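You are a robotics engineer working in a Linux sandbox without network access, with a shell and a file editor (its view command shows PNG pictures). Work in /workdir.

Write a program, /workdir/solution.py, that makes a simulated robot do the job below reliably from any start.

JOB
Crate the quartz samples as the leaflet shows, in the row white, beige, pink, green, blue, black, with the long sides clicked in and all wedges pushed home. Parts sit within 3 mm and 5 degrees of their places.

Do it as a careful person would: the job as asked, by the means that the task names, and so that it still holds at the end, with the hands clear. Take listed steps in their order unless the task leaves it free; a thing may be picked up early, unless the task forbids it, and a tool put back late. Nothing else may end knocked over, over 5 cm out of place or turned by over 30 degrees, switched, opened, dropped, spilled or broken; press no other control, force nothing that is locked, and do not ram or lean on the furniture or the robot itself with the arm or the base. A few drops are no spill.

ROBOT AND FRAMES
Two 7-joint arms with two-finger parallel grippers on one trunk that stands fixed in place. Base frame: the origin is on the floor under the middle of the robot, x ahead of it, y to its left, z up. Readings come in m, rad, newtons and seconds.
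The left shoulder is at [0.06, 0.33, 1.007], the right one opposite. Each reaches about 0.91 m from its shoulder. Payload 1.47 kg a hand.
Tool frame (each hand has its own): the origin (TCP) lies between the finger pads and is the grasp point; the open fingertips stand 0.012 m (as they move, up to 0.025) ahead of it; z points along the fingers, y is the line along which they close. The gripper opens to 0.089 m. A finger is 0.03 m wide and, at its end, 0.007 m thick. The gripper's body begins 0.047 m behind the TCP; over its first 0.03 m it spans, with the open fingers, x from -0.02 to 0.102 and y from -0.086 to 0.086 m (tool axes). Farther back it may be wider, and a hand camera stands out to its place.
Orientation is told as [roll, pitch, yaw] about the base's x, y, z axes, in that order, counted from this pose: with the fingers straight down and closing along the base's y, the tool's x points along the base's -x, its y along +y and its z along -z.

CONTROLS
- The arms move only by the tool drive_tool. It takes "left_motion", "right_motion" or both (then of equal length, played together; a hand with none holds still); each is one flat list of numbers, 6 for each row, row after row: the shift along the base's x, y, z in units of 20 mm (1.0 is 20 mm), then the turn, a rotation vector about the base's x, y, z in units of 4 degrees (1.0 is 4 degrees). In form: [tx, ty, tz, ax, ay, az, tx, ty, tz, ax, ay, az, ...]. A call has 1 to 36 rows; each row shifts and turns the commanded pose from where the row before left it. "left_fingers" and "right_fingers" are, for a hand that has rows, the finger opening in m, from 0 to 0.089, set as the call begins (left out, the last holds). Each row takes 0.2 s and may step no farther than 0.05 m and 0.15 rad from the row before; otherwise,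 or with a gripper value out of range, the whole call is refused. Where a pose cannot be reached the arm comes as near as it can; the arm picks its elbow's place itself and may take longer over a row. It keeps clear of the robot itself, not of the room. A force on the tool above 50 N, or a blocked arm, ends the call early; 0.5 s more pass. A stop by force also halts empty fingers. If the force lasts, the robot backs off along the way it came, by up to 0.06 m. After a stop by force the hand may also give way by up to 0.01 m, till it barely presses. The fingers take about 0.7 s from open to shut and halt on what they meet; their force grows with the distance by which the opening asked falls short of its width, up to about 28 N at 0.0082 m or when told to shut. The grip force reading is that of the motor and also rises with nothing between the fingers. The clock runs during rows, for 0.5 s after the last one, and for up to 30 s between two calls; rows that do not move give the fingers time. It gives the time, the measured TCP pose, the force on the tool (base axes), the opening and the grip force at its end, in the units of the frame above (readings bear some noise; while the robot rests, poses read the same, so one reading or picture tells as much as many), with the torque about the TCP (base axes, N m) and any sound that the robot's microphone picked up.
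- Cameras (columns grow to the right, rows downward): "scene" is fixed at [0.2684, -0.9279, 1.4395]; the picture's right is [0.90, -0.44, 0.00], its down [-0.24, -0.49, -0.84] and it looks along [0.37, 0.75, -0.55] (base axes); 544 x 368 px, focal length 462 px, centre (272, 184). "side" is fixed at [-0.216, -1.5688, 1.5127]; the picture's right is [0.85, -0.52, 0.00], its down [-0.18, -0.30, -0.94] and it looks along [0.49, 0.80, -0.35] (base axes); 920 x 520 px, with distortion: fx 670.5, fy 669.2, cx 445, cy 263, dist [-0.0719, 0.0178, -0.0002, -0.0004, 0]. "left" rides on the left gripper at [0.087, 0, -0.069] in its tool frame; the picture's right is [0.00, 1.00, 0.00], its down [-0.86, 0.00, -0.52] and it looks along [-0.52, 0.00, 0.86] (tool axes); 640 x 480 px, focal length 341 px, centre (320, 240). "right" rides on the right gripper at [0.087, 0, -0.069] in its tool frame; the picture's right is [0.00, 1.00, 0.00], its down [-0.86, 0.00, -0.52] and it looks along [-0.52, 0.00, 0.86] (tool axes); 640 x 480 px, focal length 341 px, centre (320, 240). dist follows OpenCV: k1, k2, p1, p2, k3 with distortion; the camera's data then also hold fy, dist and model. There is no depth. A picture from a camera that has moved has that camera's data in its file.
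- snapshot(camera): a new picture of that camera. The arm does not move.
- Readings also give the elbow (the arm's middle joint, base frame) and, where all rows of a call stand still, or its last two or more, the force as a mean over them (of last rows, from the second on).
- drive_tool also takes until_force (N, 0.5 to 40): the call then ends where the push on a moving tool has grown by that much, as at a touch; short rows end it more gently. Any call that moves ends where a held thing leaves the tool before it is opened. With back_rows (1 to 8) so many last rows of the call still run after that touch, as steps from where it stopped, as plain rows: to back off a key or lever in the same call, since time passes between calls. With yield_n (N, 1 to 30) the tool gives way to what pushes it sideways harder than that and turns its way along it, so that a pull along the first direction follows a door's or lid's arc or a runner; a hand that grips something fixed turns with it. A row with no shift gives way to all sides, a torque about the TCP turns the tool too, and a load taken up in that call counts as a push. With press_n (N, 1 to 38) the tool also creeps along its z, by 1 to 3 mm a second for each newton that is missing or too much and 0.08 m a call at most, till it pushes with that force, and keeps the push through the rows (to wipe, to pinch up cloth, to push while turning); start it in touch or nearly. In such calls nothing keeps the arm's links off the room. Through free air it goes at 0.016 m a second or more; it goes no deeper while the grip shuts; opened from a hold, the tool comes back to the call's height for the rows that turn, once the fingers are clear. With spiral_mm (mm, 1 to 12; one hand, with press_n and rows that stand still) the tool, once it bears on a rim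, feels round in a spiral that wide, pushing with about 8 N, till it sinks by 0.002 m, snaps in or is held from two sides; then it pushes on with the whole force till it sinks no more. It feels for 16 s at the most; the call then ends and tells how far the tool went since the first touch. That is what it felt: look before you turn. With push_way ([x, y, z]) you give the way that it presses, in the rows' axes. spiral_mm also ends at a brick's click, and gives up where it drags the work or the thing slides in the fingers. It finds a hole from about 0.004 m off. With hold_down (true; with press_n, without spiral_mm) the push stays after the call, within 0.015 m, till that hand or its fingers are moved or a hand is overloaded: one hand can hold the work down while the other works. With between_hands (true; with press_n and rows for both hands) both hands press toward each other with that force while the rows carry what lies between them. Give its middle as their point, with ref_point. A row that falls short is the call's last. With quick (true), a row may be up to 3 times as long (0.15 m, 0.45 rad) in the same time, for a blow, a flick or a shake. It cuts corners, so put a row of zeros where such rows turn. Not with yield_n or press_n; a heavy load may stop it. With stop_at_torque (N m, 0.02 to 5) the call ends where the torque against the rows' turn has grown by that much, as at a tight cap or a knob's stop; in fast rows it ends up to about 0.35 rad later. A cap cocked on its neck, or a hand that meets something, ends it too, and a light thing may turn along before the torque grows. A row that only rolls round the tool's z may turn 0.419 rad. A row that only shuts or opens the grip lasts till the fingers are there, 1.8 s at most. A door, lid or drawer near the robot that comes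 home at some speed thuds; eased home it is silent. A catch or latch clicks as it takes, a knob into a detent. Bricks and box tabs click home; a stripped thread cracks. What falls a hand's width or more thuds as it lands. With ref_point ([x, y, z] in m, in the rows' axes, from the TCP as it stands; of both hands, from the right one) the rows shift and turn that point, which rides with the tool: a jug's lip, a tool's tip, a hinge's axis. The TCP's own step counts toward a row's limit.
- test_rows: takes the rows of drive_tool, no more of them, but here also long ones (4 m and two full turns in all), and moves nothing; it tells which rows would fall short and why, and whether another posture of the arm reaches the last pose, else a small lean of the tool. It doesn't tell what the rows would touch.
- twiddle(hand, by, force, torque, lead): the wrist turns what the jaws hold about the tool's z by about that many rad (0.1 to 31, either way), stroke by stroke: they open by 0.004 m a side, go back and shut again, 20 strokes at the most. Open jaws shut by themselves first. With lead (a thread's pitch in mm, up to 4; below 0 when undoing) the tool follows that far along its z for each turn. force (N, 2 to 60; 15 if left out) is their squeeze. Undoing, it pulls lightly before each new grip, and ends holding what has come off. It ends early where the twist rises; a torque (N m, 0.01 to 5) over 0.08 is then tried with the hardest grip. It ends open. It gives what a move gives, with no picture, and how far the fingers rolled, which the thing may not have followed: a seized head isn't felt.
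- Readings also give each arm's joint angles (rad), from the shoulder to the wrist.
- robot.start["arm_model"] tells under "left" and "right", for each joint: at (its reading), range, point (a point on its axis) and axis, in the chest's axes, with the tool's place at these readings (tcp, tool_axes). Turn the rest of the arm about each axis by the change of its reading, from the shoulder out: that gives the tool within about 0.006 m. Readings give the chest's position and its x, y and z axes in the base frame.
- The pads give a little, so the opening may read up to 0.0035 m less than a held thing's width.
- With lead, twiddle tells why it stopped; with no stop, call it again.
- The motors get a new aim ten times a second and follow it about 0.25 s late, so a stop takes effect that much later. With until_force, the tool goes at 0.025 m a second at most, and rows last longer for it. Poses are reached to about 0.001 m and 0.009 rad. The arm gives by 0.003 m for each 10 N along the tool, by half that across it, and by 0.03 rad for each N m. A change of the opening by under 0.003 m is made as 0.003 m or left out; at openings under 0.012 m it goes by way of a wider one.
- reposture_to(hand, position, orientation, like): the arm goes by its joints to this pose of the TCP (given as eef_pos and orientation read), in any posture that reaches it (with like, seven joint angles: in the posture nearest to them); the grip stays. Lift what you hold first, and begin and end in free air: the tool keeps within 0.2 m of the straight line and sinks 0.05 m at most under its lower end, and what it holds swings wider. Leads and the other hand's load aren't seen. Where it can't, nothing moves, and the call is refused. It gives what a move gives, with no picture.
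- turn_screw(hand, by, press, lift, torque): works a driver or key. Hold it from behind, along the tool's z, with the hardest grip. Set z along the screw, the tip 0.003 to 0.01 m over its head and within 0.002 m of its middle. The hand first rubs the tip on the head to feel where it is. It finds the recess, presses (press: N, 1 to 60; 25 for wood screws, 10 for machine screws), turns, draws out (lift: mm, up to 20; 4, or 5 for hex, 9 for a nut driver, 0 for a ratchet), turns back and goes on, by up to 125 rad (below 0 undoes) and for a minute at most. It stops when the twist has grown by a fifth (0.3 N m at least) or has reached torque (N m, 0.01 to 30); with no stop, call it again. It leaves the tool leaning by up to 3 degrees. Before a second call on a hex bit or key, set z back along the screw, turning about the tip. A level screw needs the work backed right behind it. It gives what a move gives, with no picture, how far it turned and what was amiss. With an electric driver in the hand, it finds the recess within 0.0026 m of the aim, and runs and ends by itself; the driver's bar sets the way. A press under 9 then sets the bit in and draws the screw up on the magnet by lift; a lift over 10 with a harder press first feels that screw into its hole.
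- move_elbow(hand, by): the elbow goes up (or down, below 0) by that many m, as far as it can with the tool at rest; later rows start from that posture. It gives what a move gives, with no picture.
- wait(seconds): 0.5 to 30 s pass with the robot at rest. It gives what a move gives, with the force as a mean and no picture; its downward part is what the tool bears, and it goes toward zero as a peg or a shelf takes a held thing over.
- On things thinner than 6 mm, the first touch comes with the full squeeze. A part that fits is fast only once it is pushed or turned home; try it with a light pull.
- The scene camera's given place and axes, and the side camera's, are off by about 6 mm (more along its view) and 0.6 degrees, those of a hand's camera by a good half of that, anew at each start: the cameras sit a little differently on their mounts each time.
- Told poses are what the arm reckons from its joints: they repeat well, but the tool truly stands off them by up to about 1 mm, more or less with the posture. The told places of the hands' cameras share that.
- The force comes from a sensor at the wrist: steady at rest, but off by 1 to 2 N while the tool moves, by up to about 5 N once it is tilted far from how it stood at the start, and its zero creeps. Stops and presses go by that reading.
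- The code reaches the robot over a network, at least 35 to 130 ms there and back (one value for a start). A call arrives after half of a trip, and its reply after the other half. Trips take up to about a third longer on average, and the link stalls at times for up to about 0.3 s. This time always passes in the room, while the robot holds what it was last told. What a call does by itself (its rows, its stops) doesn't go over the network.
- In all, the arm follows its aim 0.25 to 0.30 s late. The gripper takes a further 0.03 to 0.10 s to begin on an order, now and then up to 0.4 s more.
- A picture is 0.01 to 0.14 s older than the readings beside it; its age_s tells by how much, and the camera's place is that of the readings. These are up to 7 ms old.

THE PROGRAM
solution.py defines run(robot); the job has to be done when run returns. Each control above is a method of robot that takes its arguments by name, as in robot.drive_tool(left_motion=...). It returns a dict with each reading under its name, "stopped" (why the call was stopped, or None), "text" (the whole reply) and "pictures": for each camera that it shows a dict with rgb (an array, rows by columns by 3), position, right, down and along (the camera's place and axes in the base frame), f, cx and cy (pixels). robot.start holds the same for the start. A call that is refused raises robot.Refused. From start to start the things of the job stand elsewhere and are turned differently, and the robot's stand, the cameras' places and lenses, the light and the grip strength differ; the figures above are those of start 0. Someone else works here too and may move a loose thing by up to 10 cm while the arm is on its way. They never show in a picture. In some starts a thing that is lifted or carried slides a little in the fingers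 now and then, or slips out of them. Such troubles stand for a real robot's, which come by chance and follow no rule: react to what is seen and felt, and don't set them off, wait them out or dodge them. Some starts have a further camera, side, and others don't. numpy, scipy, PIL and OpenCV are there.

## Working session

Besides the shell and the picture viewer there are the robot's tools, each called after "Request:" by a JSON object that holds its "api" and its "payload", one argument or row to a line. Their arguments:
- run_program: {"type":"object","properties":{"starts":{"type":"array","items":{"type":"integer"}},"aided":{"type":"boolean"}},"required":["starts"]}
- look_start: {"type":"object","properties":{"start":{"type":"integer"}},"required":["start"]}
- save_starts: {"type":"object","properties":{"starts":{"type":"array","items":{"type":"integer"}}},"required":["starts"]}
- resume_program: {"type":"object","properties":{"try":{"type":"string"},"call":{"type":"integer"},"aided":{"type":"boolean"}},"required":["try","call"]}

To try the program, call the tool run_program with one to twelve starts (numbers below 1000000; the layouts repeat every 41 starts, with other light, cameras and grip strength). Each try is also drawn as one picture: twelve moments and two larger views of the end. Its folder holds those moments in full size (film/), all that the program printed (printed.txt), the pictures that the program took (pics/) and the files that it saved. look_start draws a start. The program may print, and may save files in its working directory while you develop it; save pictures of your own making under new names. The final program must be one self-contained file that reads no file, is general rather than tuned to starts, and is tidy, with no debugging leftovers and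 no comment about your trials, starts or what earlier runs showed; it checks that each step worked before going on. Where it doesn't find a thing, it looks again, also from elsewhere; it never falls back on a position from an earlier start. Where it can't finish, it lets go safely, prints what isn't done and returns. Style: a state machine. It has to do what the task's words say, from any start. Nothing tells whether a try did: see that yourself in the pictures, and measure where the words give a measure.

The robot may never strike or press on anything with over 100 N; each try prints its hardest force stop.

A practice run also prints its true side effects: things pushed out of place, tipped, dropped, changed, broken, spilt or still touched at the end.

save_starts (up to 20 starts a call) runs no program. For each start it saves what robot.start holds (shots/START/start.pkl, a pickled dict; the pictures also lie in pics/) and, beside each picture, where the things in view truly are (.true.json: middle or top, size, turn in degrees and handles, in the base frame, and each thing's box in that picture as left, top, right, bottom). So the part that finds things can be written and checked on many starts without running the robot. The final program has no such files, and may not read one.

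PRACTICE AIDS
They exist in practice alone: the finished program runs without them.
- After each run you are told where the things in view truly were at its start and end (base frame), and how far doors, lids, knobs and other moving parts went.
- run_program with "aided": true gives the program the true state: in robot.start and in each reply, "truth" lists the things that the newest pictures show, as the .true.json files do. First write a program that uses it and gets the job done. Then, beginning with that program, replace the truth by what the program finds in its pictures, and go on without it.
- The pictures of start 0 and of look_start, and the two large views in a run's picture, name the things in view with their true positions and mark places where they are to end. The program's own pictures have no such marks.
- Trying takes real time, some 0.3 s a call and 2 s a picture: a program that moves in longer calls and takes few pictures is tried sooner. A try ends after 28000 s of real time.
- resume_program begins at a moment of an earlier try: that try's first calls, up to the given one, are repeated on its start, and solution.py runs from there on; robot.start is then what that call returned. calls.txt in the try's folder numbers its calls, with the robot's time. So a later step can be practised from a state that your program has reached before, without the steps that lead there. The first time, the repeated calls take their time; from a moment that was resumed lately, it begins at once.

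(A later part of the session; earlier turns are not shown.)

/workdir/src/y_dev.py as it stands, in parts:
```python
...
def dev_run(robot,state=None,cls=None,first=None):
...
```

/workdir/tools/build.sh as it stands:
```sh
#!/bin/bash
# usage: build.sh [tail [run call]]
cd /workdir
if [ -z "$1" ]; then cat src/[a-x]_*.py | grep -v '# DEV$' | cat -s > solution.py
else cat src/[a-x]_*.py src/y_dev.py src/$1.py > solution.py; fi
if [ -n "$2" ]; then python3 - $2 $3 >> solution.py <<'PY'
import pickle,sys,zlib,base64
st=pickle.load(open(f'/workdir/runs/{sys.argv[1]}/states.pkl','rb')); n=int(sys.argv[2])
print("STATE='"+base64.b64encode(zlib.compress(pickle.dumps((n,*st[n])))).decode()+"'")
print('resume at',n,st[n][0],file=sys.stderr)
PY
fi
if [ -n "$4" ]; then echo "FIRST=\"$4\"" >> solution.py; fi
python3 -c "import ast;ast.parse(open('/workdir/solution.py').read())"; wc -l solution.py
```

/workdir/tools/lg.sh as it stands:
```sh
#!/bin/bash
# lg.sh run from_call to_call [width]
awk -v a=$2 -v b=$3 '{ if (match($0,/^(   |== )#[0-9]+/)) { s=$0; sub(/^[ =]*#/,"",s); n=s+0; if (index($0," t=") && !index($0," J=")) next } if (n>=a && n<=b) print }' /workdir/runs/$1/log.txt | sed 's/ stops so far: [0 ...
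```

```bash
cd /workdir; cat src/e_scene.py
```

```text
# --------------------------------------------------------------------------
# What is where
# --------------------------------------------------------------------------

@dataclass(eq=False)
class Part:
    kind: Kind
    pose: np.ndarray
    colour: str = ""
    sunk: float = 0        # shift in mm that frees it from what it stands in
    way: tuple = (0, 0, 1)     # of that shift, in its own axes
    seated: bool = False
    fetched: bool = False
    sought: bool = False   # found again a moment ago
    astray: bool = False   # it has fallen, and neither stands in a stand nor lies upright on the bench
    misses: int = 0        # failed tries to take it up from where it is

    @property
    def boxes(self):
        return self.kind.shape.boxes.at(self.pose)

    @property
    def middle(self):
        return apply(self.pose, self.kind.shape.middle)


@dataclass(eq=False)
class Seat:
    kind: Kind
    place: np.ndarray      # from the middle of the base's top
    colour: str = ""
    part: Part = None
    tries: int = 0
    failed_grips: list = field(default_factory=list)

    def __str__(self):
        x, y = self.place[:2, 3]
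        where = ["far"] * int(x > 0) + ["near"] * int(x < 0) + ["left"] * int(y > 0) + ["right"] * int(y < 0)
        return " ".join(([self.colour] if self.colour else where) + [self.kind.name])

    def takes(self, part):
        return part.kind is self.kind and part.colour == self.colour

    def poses(self, crate):
        """The poses in which a part sits rightly here."""
        return [crate @ self.place @ spot(0, 0, 0, yaw) for yaw in ((0,) if self.kind is WEDGE else (0, 180))]

    def entry(self, crate):
        """The way from the seat to where a part waits before it goes in."""
        if self.kind is WEDGE:
            return (crate @ self.place)[:3, :3] @ np.array([-WEDGE.sunk_in - 6, 0, WEDGE.hover]) * MM
        return (self.kind.sunk_in + self.kind.hover) * MM * UP


def leaflet_steps():
    """The seats, in the leaflet's order."""
    return ([Seat(COMB, spot(x, 0, -11, 90)) for x in (26, -26)]
            + [Seat(SAMPLE, spot(0, 82.5 - 33 * k, 8), colour) for k, colour in enumerate(ROW)]
            + [Seat(SIDE, spot(x, 0, -11, 90)) for x in (53.5, -53.5)]
            + [Seat(END, spot(0, y, 0)) for y in (-104.5, 104.5)]
            + [Seat(BATTEN, spot(x, 0, 89, 90)) for x in (26, -26)]
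            + [Seat(LID, spot(0, 0, 104, 90))]
            + [Seat(WEDGE, spot(x, y, 113, yaw)) for x, yaw in ((69.5, 180), (-69.5, 0)) for y in (-55, 55)])


@dataclass
class Scene:
    station: np.ndarray    # where the base stood at first; the stands are fixed round it
    crate: np.ndarray      # where it stands now
    parts: list
    leaflet: np.ndarray = None
    surveyed: bool = False

    def at(self, x, y, z):
        return apply(self.station, np.array([x, y, z]) * MM)

    @property
    def bench(self):
        return self.at(0, 0, BENCH_Z)[2]

    def region(self, x, y, half_depth, half_width):
        x, y, _ = self.at(x, y, 0)
        return max(x - half_depth, self.at(-290, 0, 0)[0]), x + half_depth, y - half_width, y + half_width

    def things(self, *without):
        """What stands on the bench."""
        sets = [STANDS.at(self.station), BASE.boxes.at(self.crate)]
        if self.leaflet is not None:
            sets.append(LEAFLET.boxes.at(self.leaflet))
        return Boxes.joined(sets + [part.boxes for part in self.parts if part not in without])

    def solids(self, *without):
        return Boxes.joined([BENCH.at(self.station), self.things(*without)])

    def obstacles(self, *without):
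        """What the hands keep clear of; before the survey, all the room that things might take."""
        return self.solids(*without) if self.surveyed else UNSURVEYED.at(self.station)

    def move_crate(self, pose):
        for part in self.parts:
            if part.seated:
                part.pose = pose @ inverse(self.crate) @ part.pose
        self.crate = pose

    def fit_crate(self, pictures):
        """Fit the base together with the parts that sit in it without play; seek it if it has slid away."""
        tight = [part for part in self.parts if part.seated and part.kind in (COMB, SIDE, END, LID)]
        shape = Assembly([(BASE, np.eye(4))] + [(part.kind.shape, inverse(self.crate) @ part.pose) for part in tight])

        def fit_from(guess, slack, spans):
            others = [part.boxes.at(guess @ inverse(self.crate)) if part.seated else part.boxes
                      for part in self.parts if part not in tight]
            return fit_edges(shape, guess, pictures, Boxes.joined([STANDS.at(self.station)] + others), slack, spans)

        fits = [fit_from(self.crate, (1.5, 1.5, 0.7, 0, 0, 0.7), (6, 4, 2.5, 1.5, 1.5))]
        if fits[0].share < 0.45 and fits[0].count > 60:
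            top, rest = (LID.shape, spot(0, 0, 104, 90)) if self.has_lid() else (BASE, np.eye(4))
            matches = outline_matches(top, rest, pictures, (*self.region(0, 0, 0.25, 0.3), self.crate[2, 3]),
                                      Boxes.of([]), np.arange(-20, 21, 2) * DEG, 3)
            for guess in [self.crate] + [match @ inverse(rest) for match in matches]:
                fits.append(fit_from(guess, (6, 6, 0.7, 0, 0, 3), (14, 9, 5, 3, 2, 1.5)))
        return max(fits, key=lambda fit: fit.share * (fit.count > 60) + 0.05 * (fit is fits[0]))

    def has_lid(self):
        return any(part.kind is LID and part.seated for part in self.parts)

    def missing(self, kind):
        return KIT[kind] - sum(part.kind is kind for part in self.parts)

    def foreseen(self, seats, kind):
        """The scene as it will be when the turn of a kind of part has come."""
        earlier = list(itertools.takewhile(lambda seat: seat.kind is not kind, seats))
        used = {seat.kind for seat in earlier}
        return replace(self, parts=[part for part in self.parts if part.kind not in used]
                       + [Part(seat.kind, self.crate @ seat.place, seated=True) for seat in earlier])


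def find_base(pictures):
    """The base's pose from the picture that shows it best; None if none does."""
    fits = []
    for picture in pictures:
        for guess in outline_matches(BASE, np.eye(4), [picture], BASE_REGION, Boxes.of([]), np.arange(-20, 21, 2) * DEG, 2):
            fits.append(fit_edges(BASE, guess, [picture], Boxes.of([]), (10, 10, 3, 0, 0, 3)))
    best = max(fits, key=lambda fit: fit.share * fit.count)
    return best.pose if best.share > 0.65 and best.count > 70 else None


def colour_of(part, pictures, scene):
    """A sample's colour as a share of the base's; None if it doesn't show."""
    shares = []
    top = apply(scene.crate, np.array([(x, y, 0) for x in (-68, 0, 68) for y in range(-120, 121, 20)]) * MM)
    for picture in pictures:
        wood = picture.values("smooth", top, scene.solids().grown(-0.5 * MM))
        if len(wood) > 3:
            shares += list(skin_values([picture], "smooth", SAMPLE.shape, part.pose, scene.solids(part)) / np.median(wood, 0))
    return np.median(shares, 0) if len(shares) > 8 else None


def name_colours(scene, pictures):
    """Share out the colours that no sample has yet among the samples that have none."""
    unnamed = [part for part in scene.parts if part.kind is SAMPLE and not part.colour]
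    names = [name for name in ROW if name not in [part.colour for part in scene.parts]]
    if len(unnamed) == len(names) == 1:
        unnamed[0].colour = names[0]
        return
    seen = [(part, colour) for part in unnamed if (colour := colour_of(part, pictures, scene)) is not None]
    if seen:
        ratios = np.log([[colour / ROW[name] for name in names] for _, colour in seen])
        for row, column in zip(*linear_sum_assignment(ratios.var(2) + 0.1 * ratios.mean(2) ** 2)):
            seen[row][0].colour = names[column]


def slack_of(part, shift, turn):
    """Slack for a fit of a part that leans, stands in a stand or lies free."""
    if part.astray and np.abs(part.pose[2, :3]).max() < 0.999:
        return 1.5, 1.5, 1.5, 0.7, 0.7, 0.7
    return (shift, 2, 0.7, 0.5, 0, 2) if part.sunk and not part.astray else slack_on_floor(part.pose, shift, turn)


def is_room_for(part, scene, *without):
    return part.boxes.clearance(scene.solids(part, *without)) > -6.5 * MM


def find_in_stands(kind, scene, pictures):
    """Add the parts of a kind that stand in their stands, as all do at first."""
    expected = [Part(kind, scene.station @ stand, sunk=STAND_DEPTH) for stand in STANDS_OF[kind]]
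    scene.parts += expected
    for part in expected:
        fit = fit_edges(kind.shape, part.pose, pictures, scene.solids(part), (3, 1, 0.7, 1, 0, 0.7))
        if fit.share < 0.5:
            fit = fit_along(kind.shape, part.pose, pictures, scene.solids(part), (3, 1, 0.7, 1, 0, 0.7))
            part.pose = fit.pose
        print("   stand", kind.name, round(fit.share, 2), fit.count)  # DEV
        if fit.share < 0.42 or fit.count < 20:
            scene.parts.remove(part)


def floor_matches(kind, rests, scene, pictures, region, floor):
    """Poses at which parts of a kind may lie on a floor: wedges by their colour, others by their outline."""
    solids, (x0, x1, y0, y1) = scene.solids(), region
    if kind is WEDGE:
        return [guess for picture in pictures for patch in red_patches(picture, floor, solids.grown(3 * MM))
                if x0 < patch[:, 0].mean() < x1 and y0 < patch[:, 1].mean() < y1
                for rest in rests for guess in wedge_matches(patch, picture, rest, floor, solids)]
    yaws = np.arange(0, 180 if kind in (BATTEN, LID, SAMPLE) else 360, 1.5 if kind is BATTEN else 2) * DEG
    return [guess for rest in rests for guess in outline_matches(
        kind.shape, rest, pictures, (*region, floor), solids.grown(2 * MM), yaws, 2 * scene.missing(kind) + 1)]


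def fit_guesses(kind, guesses, scene, pictures, slack=None):
    """Fit each guess to the pictures that have it in view; without a slack, it stays level on its floor."""
    solids = scene.solids()
    return [fit_edges(kind.shape, guess, [picture for picture in pictures if picture.contains(apply(guess, kind.shape.corners)).any()],
                      solids, slack or slack_on_floor(guess, 4, 10 if kind is WEDGE else 2)) for guess in guesses]


def add_best(kind, fits, scene, pictures):
    """Add the missing parts of a kind by the best of the fits, as far as they are good and have room."""
    added = []
    for fit in sorted(fits, key=lambda fit: (0.3 - fit.share) * fit.count ** 0.25):
        part = Part(kind, fit.pose)
        if scene.missing(kind) and fit.share > 0.47 and fit.count > 0.3 * len(kind.shape.points) and is_room_for(part, scene):
            red = skin_values(pictures, "red", kind.shape, fit.pose, scene.solids())
            if kind is not WEDGE or red.sum() > max(0.5 * len(red), 10):
                print("   found", kind.name, round(fit.share, 2), fit.count)  # DEV
                scene.parts.append(part)
                added.append(part)
    return added


def find_laid_out(scene, pictures, region):
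    """Find the parts as they are laid out for the job."""
    for kind in STANDS_OF:
        find_in_stands(kind, scene, pictures)
    for kind in FETCHING_HOLDS:
        guesses = floor_matches(kind, kind.resting_poses()[:1], scene, pictures, region, scene.bench)
        add_best(kind, fit_guesses(kind, guesses, scene, pictures), scene, pictures)


def find_anywhere(kind, scene, pictures, region, seats):
    """Find missing parts of a kind wherever they have come to rest: in stands or seats, lying or leaning."""
    places = [scene.station @ stand for stand in STANDS_OF.get(kind, ())]
    places += [scene.crate @ seat.place for seat in seats if seat.kind is kind]
    fits = [fit_along(kind.shape, place, pictures, scene.solids(), (3, 1, 2, 1.5, 1.5, 1)) for place in places]
    guesses = floor_matches(kind, kind.resting_poses(), scene, pictures, region, scene.bench)
    fits += fit_guesses(kind, guesses, scene, pictures)
    if kind is WEDGE:
        for height in (BENCH_Z + 8, BENCH_Z + 20, 0, 89, 104, 113):
            guesses += floor_matches(kind, kind.resting_poses(), scene, pictures, region, scene.at(0, 0, height)[2])
    else:
        x0, x1, y0, y1 = region
        room = Boxes.of([np.array([x0, x1, y0, y1, scene.bench, scene.bench + 0.28]) / MM])
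        guesses += askew_matches(kind, pictures, room, scene.solids())
    loose = fit_guesses(kind, guesses, scene, pictures, (3, 3, 3) + (8 if kind is WEDGE else 3,) * 3)
    for part in add_best(kind, fits + [replace(fit, share=fit.share - 0.04) for fit in loose], scene, pictures):
        take_stock(part, scene)
        part.sought = True


def take_stock(part, scene):
    """Note whether a part has gone astray, and what shift frees it; of two like sides, the upper counts as first."""
    if part.kind is SAMPLE and part.pose[2, 2] < 0:
        part.pose = part.pose @ turned_about(SAMPLE.shape.middle, (np.pi, 0, 0))
    if part.kind is not WEDGE and part.pose[2, 1] < 0:
        part.pose = part.pose @ spot(0, 0, 0, 180)
    foot, others = part.pose[:3, 3], scene.solids(part)
    if part.kind in STANDS_OF:
        misses = np.abs([apply(inverse(scene.station @ stand), foot) for stand in STANDS_OF[part.kind]])
        part.astray = not (part.pose[2, 2] > 0.99 and np.any(misses[:, 1:].max(1) < 3 * MM))
    else:
        part.astray = not (part.pose[2, 2] > 0.998 and abs(foot[2] - scene.bench) < 2.5 * MM)
    way = way_to_free(part.kind, part.pose, scene.crate)
    lifts = (lift for lift in range(0, 120, 2) if part.boxes.at(frame((lift + 4) * MM * way)).clearance(others) > 2.5 * MM)
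    part.way, part.misses = way @ part.pose[:3, :3], 0
    part.sunk = next(lifts, 120) if part.astray else STAND_DEPTH * (part.kind in STANDS_OF)
    print("STOCK", part.kind.name, part.astray, part.sunk, np.round(part.middle * 1000, 1), np.round(part.pose[2, :3], 2))  # DEV


def way_to_free(kind, pose, crate):
    """The way in which a part comes out of what it stands in: a wedge back out of its lug, a plate up along its faces."""
    if kind is WEDGE:
        misses = [distance_between(crate @ seat.place @ spot(along, 0, 0), pose)
                  for seat in leaflet_steps() if seat.kind is WEDGE for along in range(-28, 1, 4)]
        return -pose[:3, 0] + 0.1 * UP if min(misses) < 8 * MM else UP
    normal = pose[:3, 1]
    return unit(UP - normal * normal[2]) if abs(normal[2]) < 0.6 else UP


def forget_moved(scene, pictures):
    """Drop the parts, other than those in the crate, that the pictures show to be gone."""
    for part in [part for part in scene.parts if not part.seated and not part.sunk]:
        fit = fit_edges(part.kind.shape, part.pose, pictures, scene.solids(part), slack_of(part, 3, 3))
        if fit.count > 0.3 * len(part.kind.shape.points):
            if fit.share < 0.45:
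                scene.parts.remove(part)
            else:
                part.pose = fit.pose


def viewpoints(arm, target, distances, asides, stretch=0.62):
    """Tool poses in reach from which the camera has the target in the clear part of its picture."""
    way = target - arm.shoulder
    bearing = math.atan2(way[1], way[0])
    turn = frame(rotvec=(0, 0, bearing))[:3, :3]
    poses = []
    for roll, outward, aside in itertools.product(range(-144, 145, 36), (-20, 0, 12, 24, 36, 50), asides):
        lean = turn @ np.array([aside, -outward, 0]) * DEG
        pose = tool_pose(np.r_[0, 0, 0, lean[:2], bearing + np.pi + roll * DEG])
        for distance in distances:
            view = shifted(pose, target - apply(pose @ CAMERA_IN_TOOL, distance * unit(np.array([0, -0.22, 1]))))
            if arm.reaches(view, stretch):
                poses.append(view)
    return poses


def slope_of_view(pose, target):
    """Angle of the camera's line of sight from the vertical."""
    return math.acos(unit((pose @ CAMERA_IN_TOOL)[:3, 3] - target)[2])
```

```bash
cd /workdir; cat src/f_plan.py; cat src/d_arm.py
```

```text
# --------------------------------------------------------------------------
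# Planning a grasp
# --------------------------------------------------------------------------

AWKWARD = 4.5              # a plan that costs more is better split in two


@dataclass(eq=False)
class Grip:
    pose: np.ndarray       # of the tool in the part's frame, once the fingers are shut
    width: float
    cost: float
    nudge: np.ndarray      # how the fingers move the part as they shut
    span: float            # what the part takes up between the fingers before that
    seats: bool = False    # whether it serves to put the part into its seat


def grip_pose(place, top, floor, turn, width):
    """The tool, turned from straight down, with what its pads cover between floor and top centred over a place."""
    pose = np.eye(4)
    pose[:3, :3] = turn[:3, :3] @ HAND_DOWN
    tip = tip_ahead(width)
    lowest = apply(pose, [(x, y, tip) for x in (-0.013, 0.013) for y in (-width / 2 - 0.007, width / 2 + 0.007)])[:, 2].min()
    pad = apply(pose, [(x * MM, 0, tip - z * MM) for x in range(-13, 14, 2) for z in range(0, 38, 2)])
    covering = pad[pad[:, 2] <= max(lowest + top - floor, pad[:, 2].min())]
    return shifted(pose, np.r_[place - covering.mean(0)[:2], floor - lowest])


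def shows_an_end(shape, pose):
    """Whether the camera of a hand at this pose has one of a shape's two ends in its picture."""
    _, down, ahead = apply(inverse(pose @ CAMERA_IN_TOOL), [(x, 0, shape.high[2]) for x in (shape.low[0], shape.high[0])]).T
    return np.any(np.abs(down) < 0.67 * ahead)


@functools.cache
def upright_grips(kind, leans=(0,)):
    """Grips on a part's two faces, from its top, by which it can go into its seat."""
    grips, width = [], kind.thickness * MM
    for (along, top, floor, cost), tilt, yaw in itertools.product(kind.holds, range(-48, 49, 8), (0, 180)):
        pose = grip_pose((along * MM, 0), top * MM, floor * MM, frame(rotvec=(0, tilt * DEG, 0)) @ spot(0, 0, 0, yaw), width)
        if abs(tilt) <= kind.tilt and hand_boxes(width + 2 * MM).at(pose).clearance(kind.shape.boxes) > 0.9 * MM:
            cost += (tilt / 25) ** 2 + 1.5 * (kind is BATTEN and not shows_an_end(kind.shape, pose))
            grips += [Grip(pose, width, cost + abs(lean), turned_about(8 * MM * UP, (lean * DEG, 0, 0)), width, True)
                      for lean in leans]
    return grips


@functools.cache
def fetching_grips(kind):
    """Grips that only have to bring an upright part nearer: slanting, off its middle, and turning it as they shut."""
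    grips = []
    for (x, y, top, floor, heading, width, cost), tilt, lean, twist in itertools.product(
            FETCHING_HOLDS[kind], range(-60, 61, 10), (0, -12, 12, -24, 24), range(-45, 46, 15)):
        span = (width + 30 * abs(math.sin(twist * DEG))) / math.cos(twist * DEG) + (top - floor) * abs(math.sin(lean * DEG))
        floor += (span + 10 - width) / 2 * abs(math.sin(lean * DEG))
        turn = spot(0, 0, 0, heading) @ frame(rotvec=(lean * DEG, 0, 0)) @ frame(rotvec=(0, tilt * DEG, 0))
        for yaw in (0, 180) if top - floor > 4 + width * abs(math.sin(lean * DEG)) and span < 80 else ():
            pose = grip_pose((x * MM, y * MM), top * MM, floor * MM, turn @ spot(0, 0, 0, yaw), width * MM)
            grips.append(Grip(pose, width * MM, cost + (tilt / 45) ** 2 + (lean / 14) ** 2 + (twist / 28) ** 2,
                              turned_about(np.array([x, y, 0]) * MM, (0, 0, twist * DEG)), span * MM))
    return grips


@functools.cache
def loose_grips(kind):
    """Grips from any side, for a part that has fallen; the deeper and the nearer to its middle, the better."""
    grips = []
    for pinch, rotvec in itertools.product(kind.pinches, Rotation.create_group("O").as_rotvec()):
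        view = frame(rotvec=rotvec)
        (x0, x1), (y0, y1), (bottom, top) = np.sort(apply(view, np.reshape(pinch, (3, 2)).T).round(3), 0).T
        width, depths = (y1 - y0) * MM, {min(depth, top - bottom - 2) for depth in (6, 14, 28)}
        places = np.linspace(x0, x1, 2 * int((x1 - x0) / 36) + 3)
        for x, depth, tilt in itertools.product(places, depths, range(-60, 61, 20)) if width < 82 * MM else ():
            place, turn = np.array([x, (y0 + y1) / 2]) * MM, frame(rotvec=(0, tilt * DEG, 0))
            pose = inverse(view) @ grip_pose(place, top * MM, (top - depth) * MM, turn, width)
            if hand_boxes(round(width + 5 * MM, 4)).at(pose).clearance(kind.shape.boxes) > 1.5 * MM:
                lever = np.linalg.norm(apply(inverse(view), np.r_[place, top * MM])[[0, 2]] - kind.shape.middle[[0, 2]])
                grips.append(Grip(pose, width, (lever / 0.06) ** 2 + 8 / depth + (tilt / 45) ** 2 + (x in (x0, x1)), np.eye(4), width))
    return grips


def pushing_grips(part, way):
    """Poses of the shut fingers close behind a fallen part, from which they can push it one way."""
    grips, across = [], np.cross(UP, way)
    breadth = np.ptp(apply(part.pose, part.kind.shape.corners) @ across)
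    for yaw, tilt, rise, aside in itertools.product(range(0, 360, 90), (0, -20, 20, -40, 40), (-2.5, 2), (0, -0.3, 0.3)):
        turn = frame(rotvec=(0, 0, math.atan2(way[1], way[0]) + yaw * DEG)) @ frame(rotvec=(0, tilt * DEG, 0))
        x, y, z = part.middle + aside * breadth * across
        pose = grip_pose((x, y), z + 6 * MM, z + rise * MM, turn, 0)
        while (gap := hand_boxes(0).at(pose).clearance(part.boxes)) < 4.5 * MM:
            pose = shifted(pose, (gap - 5 * MM) * way)
        if gap < 6 * MM:
            grips.append(Grip(inverse(part.pose) @ pose, 0, (tilt / 45) ** 2 + (rise > 0) + 8 * abs(aside), np.eye(4), 0))
    return grips


@dataclass
class Plan:
    arm: Arm
    part: Part
    grip: Grip
    cost: float
    opening: float = 0         # of the fingers as they come down
    run_up: np.ndarray = None  # from the pick to where the hand starts to come in
    goal: np.ndarray = None    # the part's pose at the end
    entry: np.ndarray = None   # from there to where it waits before it goes in
    seat: Seat = None
    handing: bool = False      # the other hand takes the part at the goal

    @property
    def pick(self):
        return self.part.pose @ self.grip.nudge @ self.grip.pose


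def lift_of(part, grip):
    """The two shifts that free a part once it is gripped, and raise it clear."""
    freeing = part.sunk * (part.pose @ grip.nudge)[:3, :3] @ part.way
    return freeing * MM, (freeing + part.kind.hover * UP) * MM


def strain(arm, pose):
    """How awkward a tool pose is for the arm; infinite if it is out of reach."""
    if not arm.reaches(pose):
        return np.inf
    return (max(arm.stretch(pose) - 0.58, 0) / 0.04) ** 2 + (max(abs(arm.roll(pose)) / DEG - 115, 0) / 40) ** 2


def least_gap(arm, width, start, shift, obstacles):
    """The least clearance of the hand while it shifts from a pose."""
    hand, shares = hand_boxes(round(width, 4)), np.linspace(0, 1, math.ceil(np.linalg.norm(shift) / 0.015) + 1)
    return min(arm.boxes(shifted(start, share * shift), hand).clearance(obstacles, 0.01) for share in shares)


def way_out(arm, pose, width, obstacles):
    """The best straight shift by which an open hand leaves a pose, and its clearance."""
    best = (None, -np.inf)
    for length, way in itertools.product((0.06, 0.04), (-pose[:3, 2], UP)):
        if arm.reaches(shifted(pose, length * way)):
            gap = least_gap(arm, width, pose, length * way, obstacles)
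            if gap > best[1] + MM:
                best = (length * way, gap)
    return best


def tightness(gap):
    return np.inf if gap < 0.4 * MM else 2 * max(1 - gap / 0.004, 0) ** 2


def ways_to_take(arms, part, grips, failed_grips, obstacles):
    """Plans, as yet without a goal, to take hold of a part; each with a floor for the cost of those that follow."""
    options = []
    for arm, grip in itertools.product(arms, grips):
        pick = part.pose @ grip.nudge @ grip.pose
        cost = grip.cost + 1.5 * failed_grips.count(grip) + strain(arm, pick)
        if cost < np.inf:
            options.append((cost + strain(arm, shifted(pick, lift_of(part, grip)[-1])) / 2, arm, grip, pick))
    in_the_way = Boxes.joined([obstacles] + [part.boxes] * part.astray)
    for cost, arm, grip, pick in sorted(options, key=lambda option: option[0]):
        if all(least_gap(arm, width, pick, np.zeros(3), obstacles) > 0.4 * MM for width in (grip.span + 0.006, grip.width)):
            best = Plan(arm, part, grip, np.inf)
            for extra, penalty in ((0.024, 0), (0.016, 0.1), (0.01, 0.4), (0.006, 1)):
                if cost + penalty < best.cost:
                    opening = min(grip.span + extra, WIDE_OPEN)
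                    run_up, gap = way_out(arm, pick, opening, in_the_way)
                    plan = Plan(arm, part, grip, cost + penalty + tightness(gap), opening, run_up)
                    best = min(best, plan, key=lambda plan: plan.cost)
            if best.cost < np.inf:
                yield cost, best


@dataclass
class Aim:
    """Where a part may go."""
    goals: list            # its poses there, the handiest first
    entry: np.ndarray
    obstacles: Boxes
    cost: float = 0
    seat: Seat = None

    def finish(self, plan, bound=np.inf):
        """A plan completed by the easiest of the goals; None if none keeps its cost under the bound."""
        arm, grip, best = plan.arm, plan.grip, None
        if not self.goals or (self.seat and not grip.seats) or (self.goals[0] @ grip.pose)[2, 2] > -math.cos(FULL_LEAN):
            return None
        places = [goal @ grip.pose for goal in self.goals]
        costs = [strain(arm, place) + strain(arm, shifted(place, self.entry)) / 2 + rank / len(places) * (len(places) > 2)
                 for rank, place in enumerate(places)]
        for index in np.argsort(costs):
            cost = plan.cost + self.cost + costs[index]
            if cost < bound:
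                cost += tightness(least_gap(arm, grip.width, places[index], self.entry, self.obstacles))
            if cost < bound:
                cost += tightness(way_out(arm, places[index], grip.width + 0.005, self.obstacles)[1]) / 2
            if cost < bound:
                best, bound = replace(plan, cost=cost, goal=self.goals[index], entry=self.entry, seat=self.seat), cost
        return best


def easiest(takings, aims):
    """The plan that costs least of all that join a way to take a part to one of the aims; None if none does."""
    best, bound = None, np.inf
    for aim in aims:
        for floor, taking in takings:
            if floor + aim.cost >= bound:
                break
            plan = aim.finish(taking, bound) if taking.cost + aim.cost < bound else None
            if plan:
                best, bound = plan, plan.cost
    return best


def endings(arm, part, aims):
    """Plans by which an arm could bring a part to one of the aims, one for each upright grip, the easiest first."""
    plans = [easiest([(0, Plan(arm, part, grip, grip.cost))], aims) for grip in upright_grips(part.kind)]
    return sorted(filter(None, plans), key=lambda plan: plan.cost)


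def aim_at_seat(scene, part, seat):
    return Aim(seat.poses(scene.crate), seat.entry(scene.crate), scene.obstacles(part), seat=seat)


def plan_seating(scene, arms, part, seat):
    """The easiest way to take a part straight to a seat, or None."""
    aim = aim_at_seat(scene, part, seat)
    return easiest(ways_to_take(arms, part, upright_grips(part.kind, part.kind.leans), seat.failed_grips, aim.obstacles), [aim])


def match_up(scene, arms, parts, seats):
    """Plans that give as many of the seats as can be a part each, in the order of the seats."""
    plans = [[plan_seating(scene, arms, part, seat) for part in parts] for seat in seats]
    costs = np.array([[plan.cost if plan else 1000 for plan in row] for row in plans]).reshape(len(seats), len(parts))
    return [plans[row][column] for row, column in zip(*linear_sum_assignment(costs)) if plans[row][column]]


def free_spots(scene, later, part, rest):
    """Poses on the bench, resting as given, with room round them now and later; the handiest first."""
    now, later = scene.things(part), replace(later, leaflet=None).things(part)
    hand, spots = Boxes.of([(-60, 60, -70, 70, 60, 300)]), []
    for x, y, yaw in itertools.product(range(-170, 131, 30), range(-480, 521, 25), range(0, 360, 45)):
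        place = spot(x, y, BENCH_Z, yaw)
        if apply(place @ rest, part.kind.shape.corners)[:, 0].min() > -190 * MM:
            room = part.kind.shape.boxes.at(scene.station @ place @ rest).clearance(now, 0.04)
            if room > 0.018 and hand.at(scene.station @ place).clearance(later) > 0:
                spots.append((0.1 * np.hypot(x + 40, y) * MM - room, scene.station @ place @ rest))
    return [pose for _, pose in sorted(spots, key=lambda entry: entry[0])]


def plan_fetching(scene, later, arms, part, seat):
    """A way to move an upright part to a spot from which it can later go to its seat with ease, or None."""
    later = replace(later, parts=[other for other in later.parts if other is not part])
    ends = [plan for arm in arms for plan in endings(arm, part, [aim_at_seat(later, part, seat)])]
    ends = [plan for plan in ends if plan.cost < min(other.cost for other in ends) + 3]
    spots = [pose for pose in free_spots(scene, later, part, np.eye(4))
             if any(strain(plan.arm, pose @ plan.grip.pose) < 1 for plan in ends)]
    obstacles, plans = scene.obstacles(part), []
    for _ in range(6):
        takings = ways_to_take(arms, part, fetching_grips(part.kind), seat.failed_grips, obstacles)
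        plan = spots and easiest(takings, [Aim(spots, part.kind.hover * MM * UP, obstacles)])
        if not plan:
            break
        onward = plan_seating(later, arms, replace(part, pose=plan.goal), seat)
        if onward:
            plans.append(replace(plan, cost=plan.cost + onward.cost))
            if onward.cost < AWKWARD / 2:
                break
        spots = [pose for pose in spots if np.linalg.norm(offset_from(plan.goal, pose) * np.repeat([1, 0.2], 3)) > 0.1]
    return min(plans, key=lambda plan: plan.cost, default=None)
# --------------------------------------------------------------------------
# An arm
# --------------------------------------------------------------------------

class Arm:
    """Moves one arm and keeps its latest readings."""

    def __init__(self, robot, name):
        self.robot, self.name = robot, name
        self.side = 1 if name == "left" else -1
        chest = np.array(robot.start["chest axes"]).T
        self.shoulder = robot.start["chest position"] + chest @ robot.start["arm_model"][name]["point"][0]
        self.mount = np.eye(4)     # correction to its camera's told pose
        self.bias = np.zeros(3)    # correction to its camera's told positions
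        self.offset = np.zeros(3)  # correction to its tool's
        self.parking = tool_pose([0.55, self.side * 0.56, 1.07, 0, -0.05, np.pi + self.side * 0.4])
        self.partner = None
        self.held, self.grasp, self.held_width = None, None, 0
        self.fell_short, self.snapped = False, False
        self.read(robot.start)

    def read(self, reply):
        self.pose = frame(reply[f"{self.name}_eef_pos"] + self.offset)
        self.pose[:3, :3] = Rotation.from_euler("xyz", reply[f"{self.name}_orientation"]).as_matrix() @ HAND_DOWN
        self.width = reply[f"{self.name}_grip_width"]
        self.joints = np.array(reply[f"{self.name}_joint angles"])
        self.stopped = reply["stopped"]
        self.snapped = self.snapped or "snap" in reply["text"]

    def call(self, control, **arguments):
        """Make a move; its reply holds the readings of both arms."""
        reply = getattr(self.robot, control)(**arguments)
        self.read(reply)
        self.partner.read(reply)

    def shift_readings(self, shift):
        self.offset, self.pose = self.offset + shift, shifted(self.pose, shift)

    def agree_with(self, picture):
        """The tool's readings stand a little off its camera's: draw them together."""
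        self.shift_readings(0.3 * (picture.told[:3, 3] + self.bias - (self.pose @ CAMERA_IN_TOOL)[:3, 3]))

    def play(self, rows, fingers=None, **options):
        """Run rows of shifts and turns; tell whether they ran to their end."""
        rows = np.array(rows) / np.repeat([0.02, 4 * DEG], 3)
        if fingers is not None:
            options[f"{self.name}_fingers"] = float(np.clip(fingers, 0, WIDE_OPEN))
        for first in range(0, len(rows), 36):
            self.call("drive_tool", **{f"{self.name}_motion": rows[first:first + 36].ravel().tolist()}, **options)
            if self.stopped:
                return False
        return True

    def follow(self, poses, pace=0.04, rest=0, **options):
        """Go through poses in straight steps."""
        rows = []
        for start, end in itertools.pairwise([self.pose, *poses]):
            shift, turn = step_between(start, end)
            count = int(max(np.linalg.norm(shift), 0.29 * np.linalg.norm(turn)) / pace) + 1
            rows += [np.r_[shift, turn] / count] * count
        return self.play(rows + [np.zeros(6)] * rest, **options)

    def rest(self, rows=2, **options):
        return self.play(np.zeros((rows, 6)), **options)

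    def nudge(self, shift, **options):
        return self.follow([shifted(self.pose, shift)], **options)

    def reposture(self, goal):
        """Go to a pose by the joints, in the posture that leaves them the most room."""
        orientation = Rotation.from_matrix(goal[:3, :3] @ HAND_DOWN).as_euler("xyz")
        self.call("reposture_to", hand=self.name, position=(goal[:3, 3] - self.offset).tolist(),
                  orientation=orientation.tolist(), like=EASY_POSTURE.tolist())

    def raise_elbow(self):
        """An elbow that has drifted sideways would swing the shoulder round to its stop."""
        if abs(self.joints[2]) > 30 * DEG:
            self.call("move_elbow", hand=self.name, by=0.15)

    def is_twisted(self):
        """Whether the joints have drifted from the posture that the plans count on."""
        return abs(self.joints[2]) > 70 * DEG or abs(self.side * self.joints[6] - self.roll(self.pose)) > np.pi

    def has_dropped(self):
        return self.width < self.held_width - 4 * MM

    def held_pose(self):
        return self.pose @ inverse(self.grasp)

    def is_at(self, goal, within=4 * MM):
        shift, turn = step_between(self.pose, goal)
        return np.linalg.norm(shift) < within and np.linalg.norm(turn) < 10 * within

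    def stretch(self, pose):
        """Distance from the shoulder to the wrist that a tool pose asks for."""
        axis = pose[:3, 2]
        way = pose[:3, 3] - WRIST_BEHIND * axis - self.shoulder
        along = way @ axis
        return math.hypot(math.sqrt(max(way @ way - along ** 2, 0)) - WRIST_ASIDE, along)

    def bearing(self, pose):
        way = pose[:3, 3] - WRIST_BEHIND * pose[:3, 2] - self.shoulder
        return math.atan2(way[1], way[0])

    def coordinates(self, pose):
        """Position, lean and heading; the heading is unwrapped as the last joint turns."""
        x, y, z = pose[:3, 2]
        lean = np.array([y, -x, 0]) * math.atan2(math.hypot(x, y), -z) / max(math.hypot(x, y), 1e-9)
        heading = yaw_of(frame(rotvec=-lean)[:3, :3] @ pose[:3, :3] @ HAND_DOWN)
        bearing = self.bearing(pose)
        return np.r_[pose[:3, 3], lean[:2], bearing + (heading - bearing) % (2 * np.pi)]

    def roll(self, pose):
        """Turn of the last joint from the middle of its range."""
        return self.coordinates(pose)[5] - self.bearing(pose) - np.pi

    def bend(self, pose):
        """Angle between the forearm and the hand, with the elbow up; a straight wrist makes the arm swing."""
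        way = pose[:3, 3] - WRIST_BEHIND * pose[:3, 2] - self.shoulder
        dip = np.interp(np.linalg.norm(way), *FOREARM_DIP) - math.asin(unit(way)[2])
        return math.acos(pose[:3, 2] @ np.r_[math.cos(dip) * unit(way[:2]), -math.sin(dip)])

    def reaches(self, pose, stretch=FULL_STRETCH):
        return (0.27 < self.stretch(pose) < stretch and pose[0, 3] > 0.24 and self.side * pose[1, 3] > -0.3
                and pose[2, 2] < -math.cos(FULL_LEAN) and abs(self.roll(pose)) < FULL_ROLL)

    def limbs(self, pose):
        """Boxes for the wrist and the forearm at a tool pose."""
        wrist = pose[:3, 3] - WRIST_BEHIND * pose[:3, 2]
        back = unit(self.shoulder + 0.1 * UP - wrist)
        aside = unit(np.array([-back[1], back[0], 0]))
        axes = np.array([back, aside, np.cross(back, aside)]).T
        return Boxes(np.array([wrist + 0.03 * back, wrist + 0.2 * back]), np.array([axes, axes]),
                     np.array([(0.08, 0.09, 0.055), (0.12, 0.06, 0.05)]))

    def boxes(self, pose=None, hand=None):
        pose = self.pose if pose is None else pose
        hand = hand_boxes(self.width) if hand is None else hand
        return Boxes.joined([hand.at(pose), self.limbs(pose)])


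def tool_pose(coordinates):
    pose = frame(coordinates[:3], (coordinates[3], coordinates[4], 0)) @ frame(rotvec=(0, 0, coordinates[5]))
    pose[:3, :3] = pose[:3, :3] @ HAND_DOWN
    return pose


# --------------------------------------------------------------------------
# Routes
# --------------------------------------------------------------------------

class Router:
    """Finds a way between two tool poses that is in reach and clear of things."""
    SCALE = np.array([1, 1, 1, 0.25, 0.25, 0.15])
    MARGIN = 0.016
    random = np.random.default_rng(0)

    def __init__(self, arm, hand, obstacles, start, goal):
        self.arm, self.hand, self.obstacles = arm, hand, obstacles
        self.ends = [arm.coordinates(start), arm.coordinates(goal)]
        self.end_gaps = [self.gap(start), self.gap(goal)]
        self.stretch = max(FULL_STRETCH, arm.stretch(start), arm.stretch(goal)) + 0.5 * MM
        self.roll = max(FULL_ROLL, abs(arm.roll(start)), abs(arm.roll(goal))) + 3 * DEG

    def gap(self, pose):
        return self.arm.boxes(pose, self.hand).clearance(self.obstacles, 0.04)

    def distance(self, a, b):
        return np.linalg.norm((a - b) * self.SCALE, axis=-1)

    def room(self, point):
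        """Clearance beyond what is asked for here; less is asked close to either end."""
        pose = tool_pose(point)
        if (not 0.25 < self.arm.stretch(pose) < self.stretch or point[0] < 0.22
                or abs(point[5] - self.arm.bearing(pose) - np.pi) > self.roll):
            return -1
        asked = min(gap - 0.5 * MM + 0.2 * max(self.distance(point, end) - 0.025, 0)
                    for gap, end in zip(self.end_gaps, self.ends))
        return self.gap(pose) - min(asked, self.MARGIN)

    def advance(self, a, b):
        """The share of the straight way from a to b that is free."""
        length, done, ahead = max(self.distance(a, b), 1e-9), 0.0, 0.0
        while done < 1:
            room = self.room(a + ahead * (b - a))
            if room < 0:
                break
            done, ahead = ahead, min(1.0, ahead + max(0.8 * room, 0.005) / length)
        return done

    def is_free(self, way):
        return all(self.advance(a, b) == 1 for a, b in itertools.pairwise(way))

    def over_the_top(self):
        start, goal = self.ends
        for height in max(start[2], goal[2]) + np.array([0, 0.025, 0.05, 0.08, 0.11, 0.15]):
            way = [start, np.r_[start[:2], height, start[3:]], np.r_[goal[:2], height, goal[3:]], goal]
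            if self.is_free(way):
                return way
        return None

    def grow_trees(self, rounds):
        """Two random trees, one from each end, that grow till they meet."""
        trees = [[(end, None)] for end in self.ends]

        def extend(tree, target):
            nearest = int(self.distance(np.array([point for point, _ in tree]), target).argmin())
            origin = tree[nearest][0]
            share = self.advance(origin, target)
            if share < 1 and share * self.distance(origin, target) < 0.01:
                return 0
            tree.append((origin + (share if share == 1 else 0.85 * share) * (target - origin), nearest))
            return share

        def branch(tree, index=-1):
            point, parent = tree[index]
            return [point] + ([] if parent is None else branch(tree, parent))

        for turn in range(rounds):
            own, other = trees[turn % 2], trees[1 - turn % 2]
            target = own[self.random.integers(len(own))][0] + self.random.uniform(0.2, 1) * (
                self.random.normal((-0.02, 0, 0.07, 0, -0.1, 0), (0.07, 0.09, 0.05, 0.15, 0.15, 0.2)))
            if np.hypot(*target[3:5]) < 65 * DEG and extend(own, target) and extend(other, own[-1][0]) == 1:
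                return branch(trees[0])[::-1] + branch(trees[1])[1:]
        return None

    def shortened(self, way):
        short, index = [way[0]], 0
        while index < len(way) - 1:
            index = next(k for k in range(len(way) - 1, index, -1) if k == index + 1 or self.is_free([way[index], way[k]]))
            short.append(way[index])
        return short

    def find(self, rounds=400):
        """Tool poses 0.2 s apart, slower near things and at corners; None if there is no way."""
        way = self.ends if self.is_free(self.ends) else self.over_the_top() or self.grow_trees(rounds)
        if way is None:
            return None
        poses = []
        for a, b in itertools.pairwise(self.shortened(way)):
            length = max(np.linalg.norm((b - a)[:3]), 0.29 * (np.linalg.norm((b - a)[3:5]) + abs((b - a)[5])), 1e-9)
            done, pace = 0.0, 0.004
            while done < length:
                gap = self.gap(tool_pose(a + done / length * (b - a)))
                pace = min(np.clip(1.3 * gap, 0.01, 0.038), pace + 0.012, 0.012 + 0.5 * (length - done))
                done = min(length, done + pace)
                poses.append(tool_pose(a + done / length * (b - a)))
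            poses.append(poses[-1])
        return poses
```

```bash
cd /workdir; cat > src/z_run.py <<'EOF'
def run(robot):
    dev_run(robot,globals().get('STATE'),first=globals().get('FIRST'))
EOF
tools/build.sh z_run; tools/lg.sh 029_start25 1 2000 | grep -n -B12 -A3 "STOCK batten" | cut -c1-200 | head -60
```

```text
2566 solution.py
287-   #499 t=1445 l2 fingers=0.089 [ 556.6  328.2 1007.7] F=[0.1, 0.2, 0.9] w=88.8  T=[-0.06, -0.05, -0.01] J=[  27   10  -19  100  -18   
288-   #501 t=1450 l20  [594.9 503.1 947.8] F=[0.2, -0.1, 0.9] w=88.8  T=[0.08, -0.03, 0.01] J=[-11  47 -28  56  32 109 -94]
289-   #503 t=1454 l20  [ 472.   409.7 1016.1] F=[0.2, 0.1, 0.9] w=88.8  T=[-0.02, 0.1, 0.02] J=[ 11 -30 -20 144 -17  41  12]
290-   #505 t=1460 l24  [612.7 434.2 960.4] F=[0.1, 0.1, 0.8] w=88.8  T=[0.01, -0.08, 0.01] J=[  2  41 -23  61  13 101 101]
291-   #507 t=1464 l20  [ 547.4  561.2 1070. ] F=[0.3, -0.2, 0.7] w=88.8  T=[0.05, 0.03, 0.02] J=[-12  10 -16  89   4  79  -5]
292-   #508 t=1472 r34  [529.8 273.1 969.6] F=[-0.4, -0.4, -0.5] w=88.8  T=[0.09, -0.05, -0.04] J=[  26   44   32   75   13   34 -130]
293-   #510 t=1473.1 move_elbow pos=[530.1 272.8 970. ] right J=[  31   42   24   75   21   36 -135] None
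294-   #511 t=1478 r22  [458.7 285.5 957.1] F=[-1.3, -0.4, -0.8] w=88.8  T=[0.1, -0.17, -0.11] J=[ 69  31  -9 100  42  -1 -35]
295-   fit crate [-1.9  0.4  0.8  0.   0.  -0.1] share 0.64 n 340 doubt [0.2 0.2 0.3 0.  0.  0.1] crate-station [-2.1  0.6  0.8 -0.2]
296-   found long side 0.66 1968
297-STOCK long side False 22 [552.3 424.4 818.6] [0. 0. 1.]
298-   found batten 0.63 247
299:STOCK batten False 0 [714.9 529.3 747.5] [-0.01  0.06  1.  ]
300--- inspect 512
301-   #513 t=1514 r26  [ 548.6 -560.2 1069.9] F=[-0.3, -0.1, 0.2] w=88.8  T=[0.02, -0.05, -0.02] J=[ 24  17 -59  88  17  81 -13]
302-   #514 t=1521 l32  [ 536.3    3.5 1004.4] F=[0.2, 0.3, 0.9] w=88.8  T=[-0.06, 0.04, 0.0] J=[  30   26   18   79  -28   85 -120]
```

Request:
{"api": "run_program", "payload": {
  "starts": [83]
}}

```text
start 83: the program ran to its end; ended at 882 s after 376 calls; force stops 0; side effects: none; picture: runs/030_start83/film.png
truly, at the start (base frame, m): notched comb middle [0.45, 0.02, 0.766], turned -90.0 degrees; short crate end middle [0.512, 0.33, 0.798], turned 0.0 degrees; padded batten middle [0.65, 0.51, 0.747], turned 164.0 degrees; notched comb middle [0.494, 0.02, 0.766], turned -90.0 degrees; short crate end middle [0.688, 0.33, 0.798], turned 0.0 degrees; padded batten middle [0.787, 0.181, 0.747], turned 67.0 degrees; white quartz sample middle [0.625, -0.195, 0.786], turned -90.0 degrees; beige quartz sample middle [0.475, -0.195, 0.786], turned -90.0 degrees; pink quartz sample middle [0.725, -0.195, 0.786], turned -90.0 degrees; green quartz sample middle [0.525, -0.195, 0.786], turned -90.0 degrees; blue quartz sample middle [0.675, -0.195, 0.786], turned -90.0 degrees; black quartz sample middle [0.575, -0.195, 0.786], turned -90.0 degrees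; slotted crate lid middle [0.613, -0.396, 0.753], turned -177.0 degrees; red crate wedge middle [0.41, -0.037, 0.75], turned 178.0 degrees; red crate wedge middle [0.657, 0.229, 0.75], turned 60.0 degrees; red crate wedge middle [0.502, 0.205, 0.75], turned -8.0 degrees
truly, at the end (base frame, m): notched comb middle [0.599, 0.021, 0.785], turned -91.0 degrees; short crate end middle [0.626, 0.125, 0.828], turned 0.0 degrees; notched comb middle [0.651, 0.02, 0.785], turned 90.0 degrees; short crate end middle [0.625, -0.084, 0.828], turned 0.0 degrees; padded batten middle [0.651, 0.02, 0.872], turned -90.0 degrees; white quartz sample middle [0.626, 0.103, 0.824], turned 179.0 degrees; beige quartz sample middle [0.626, 0.07, 0.824], turned -1.0 degrees; pink quartz sample middle [0.626, 0.037, 0.824], turned 179.0 degrees; green quartz sample middle [0.625, 0.004, 0.824], turned 0.0 degrees; blue quartz sample middle [0.626, -0.029, 0.824], turned -1.0 degrees; black quartz sample middle [0.626, -0.062, 0.824], turned 0.0 degrees; slotted crate lid middle [0.625, 0.021, 0.894], turned -90.0 degrees; red crate wedge middle [0.679, -0.034, 0.899], turned 90.0 degrees; red crate wedge middle [0.679, 0.076, 0.899], turned 90.0 degrees; red crate wedge middle [0.571, -0.035, 0.899], turned -91.0 degrees; red crate wedge middle [0.571, 0.076, 0.899], turned -91.0 degrees
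== #38 fetch batten: left tilt31 lean-10 tw-15 x-4 z33 open47 cost3.1
STOCK batten False 0 [755.  189.8 747.4] [0. 0. 1.]
   fit hand 2 0.52 488 slid 0.54 488 [ 0.1 -0.2 -0.2  0.   0.3  0.2] ACROSS
peck 71 far comb 9.7
peck 73 far comb 10.6
   fit hand 2 0.53 106 slid 0.67 106 [-0.1  0.6  0.4  0.   0.4  0.1] ACROSS
   fit hand 2 0.48 104 slid 0.67 104 [-0.9  0.5  0.8 -0.   0.3  0.1] ACROSS
   fit hand 2 0.6 105 slid 0.68 105 [-0.4  0.5  0.  -0.   0.1  0. ] ACROSS
   fit hand 2 0.4 213 slid 0.49 202 [ 1.2 -0.3 -2.1  0.   0.7 -0. ] ACROSS
   SLID 232 right end
peck 232 right end 49.4
   fit hand 2 0.54 225 slid 0.61 214 [ 0.1 -0.1 -0.2  0.  -0.5  0. ] ACROSS
peck 251 left end 50.1
   fit hand 2 0.48 126 slid 0.52 125 [ 1.1  0.4 -0.5 -0.   0.  -0.1] ACROSS
   fit hand 2 0.48 126 slid 0.51 125 [ 1.2  0.  -0.6 -0.   0.  -0. ] ACROSS
The samples are crated.
real 878.6124303340912
```

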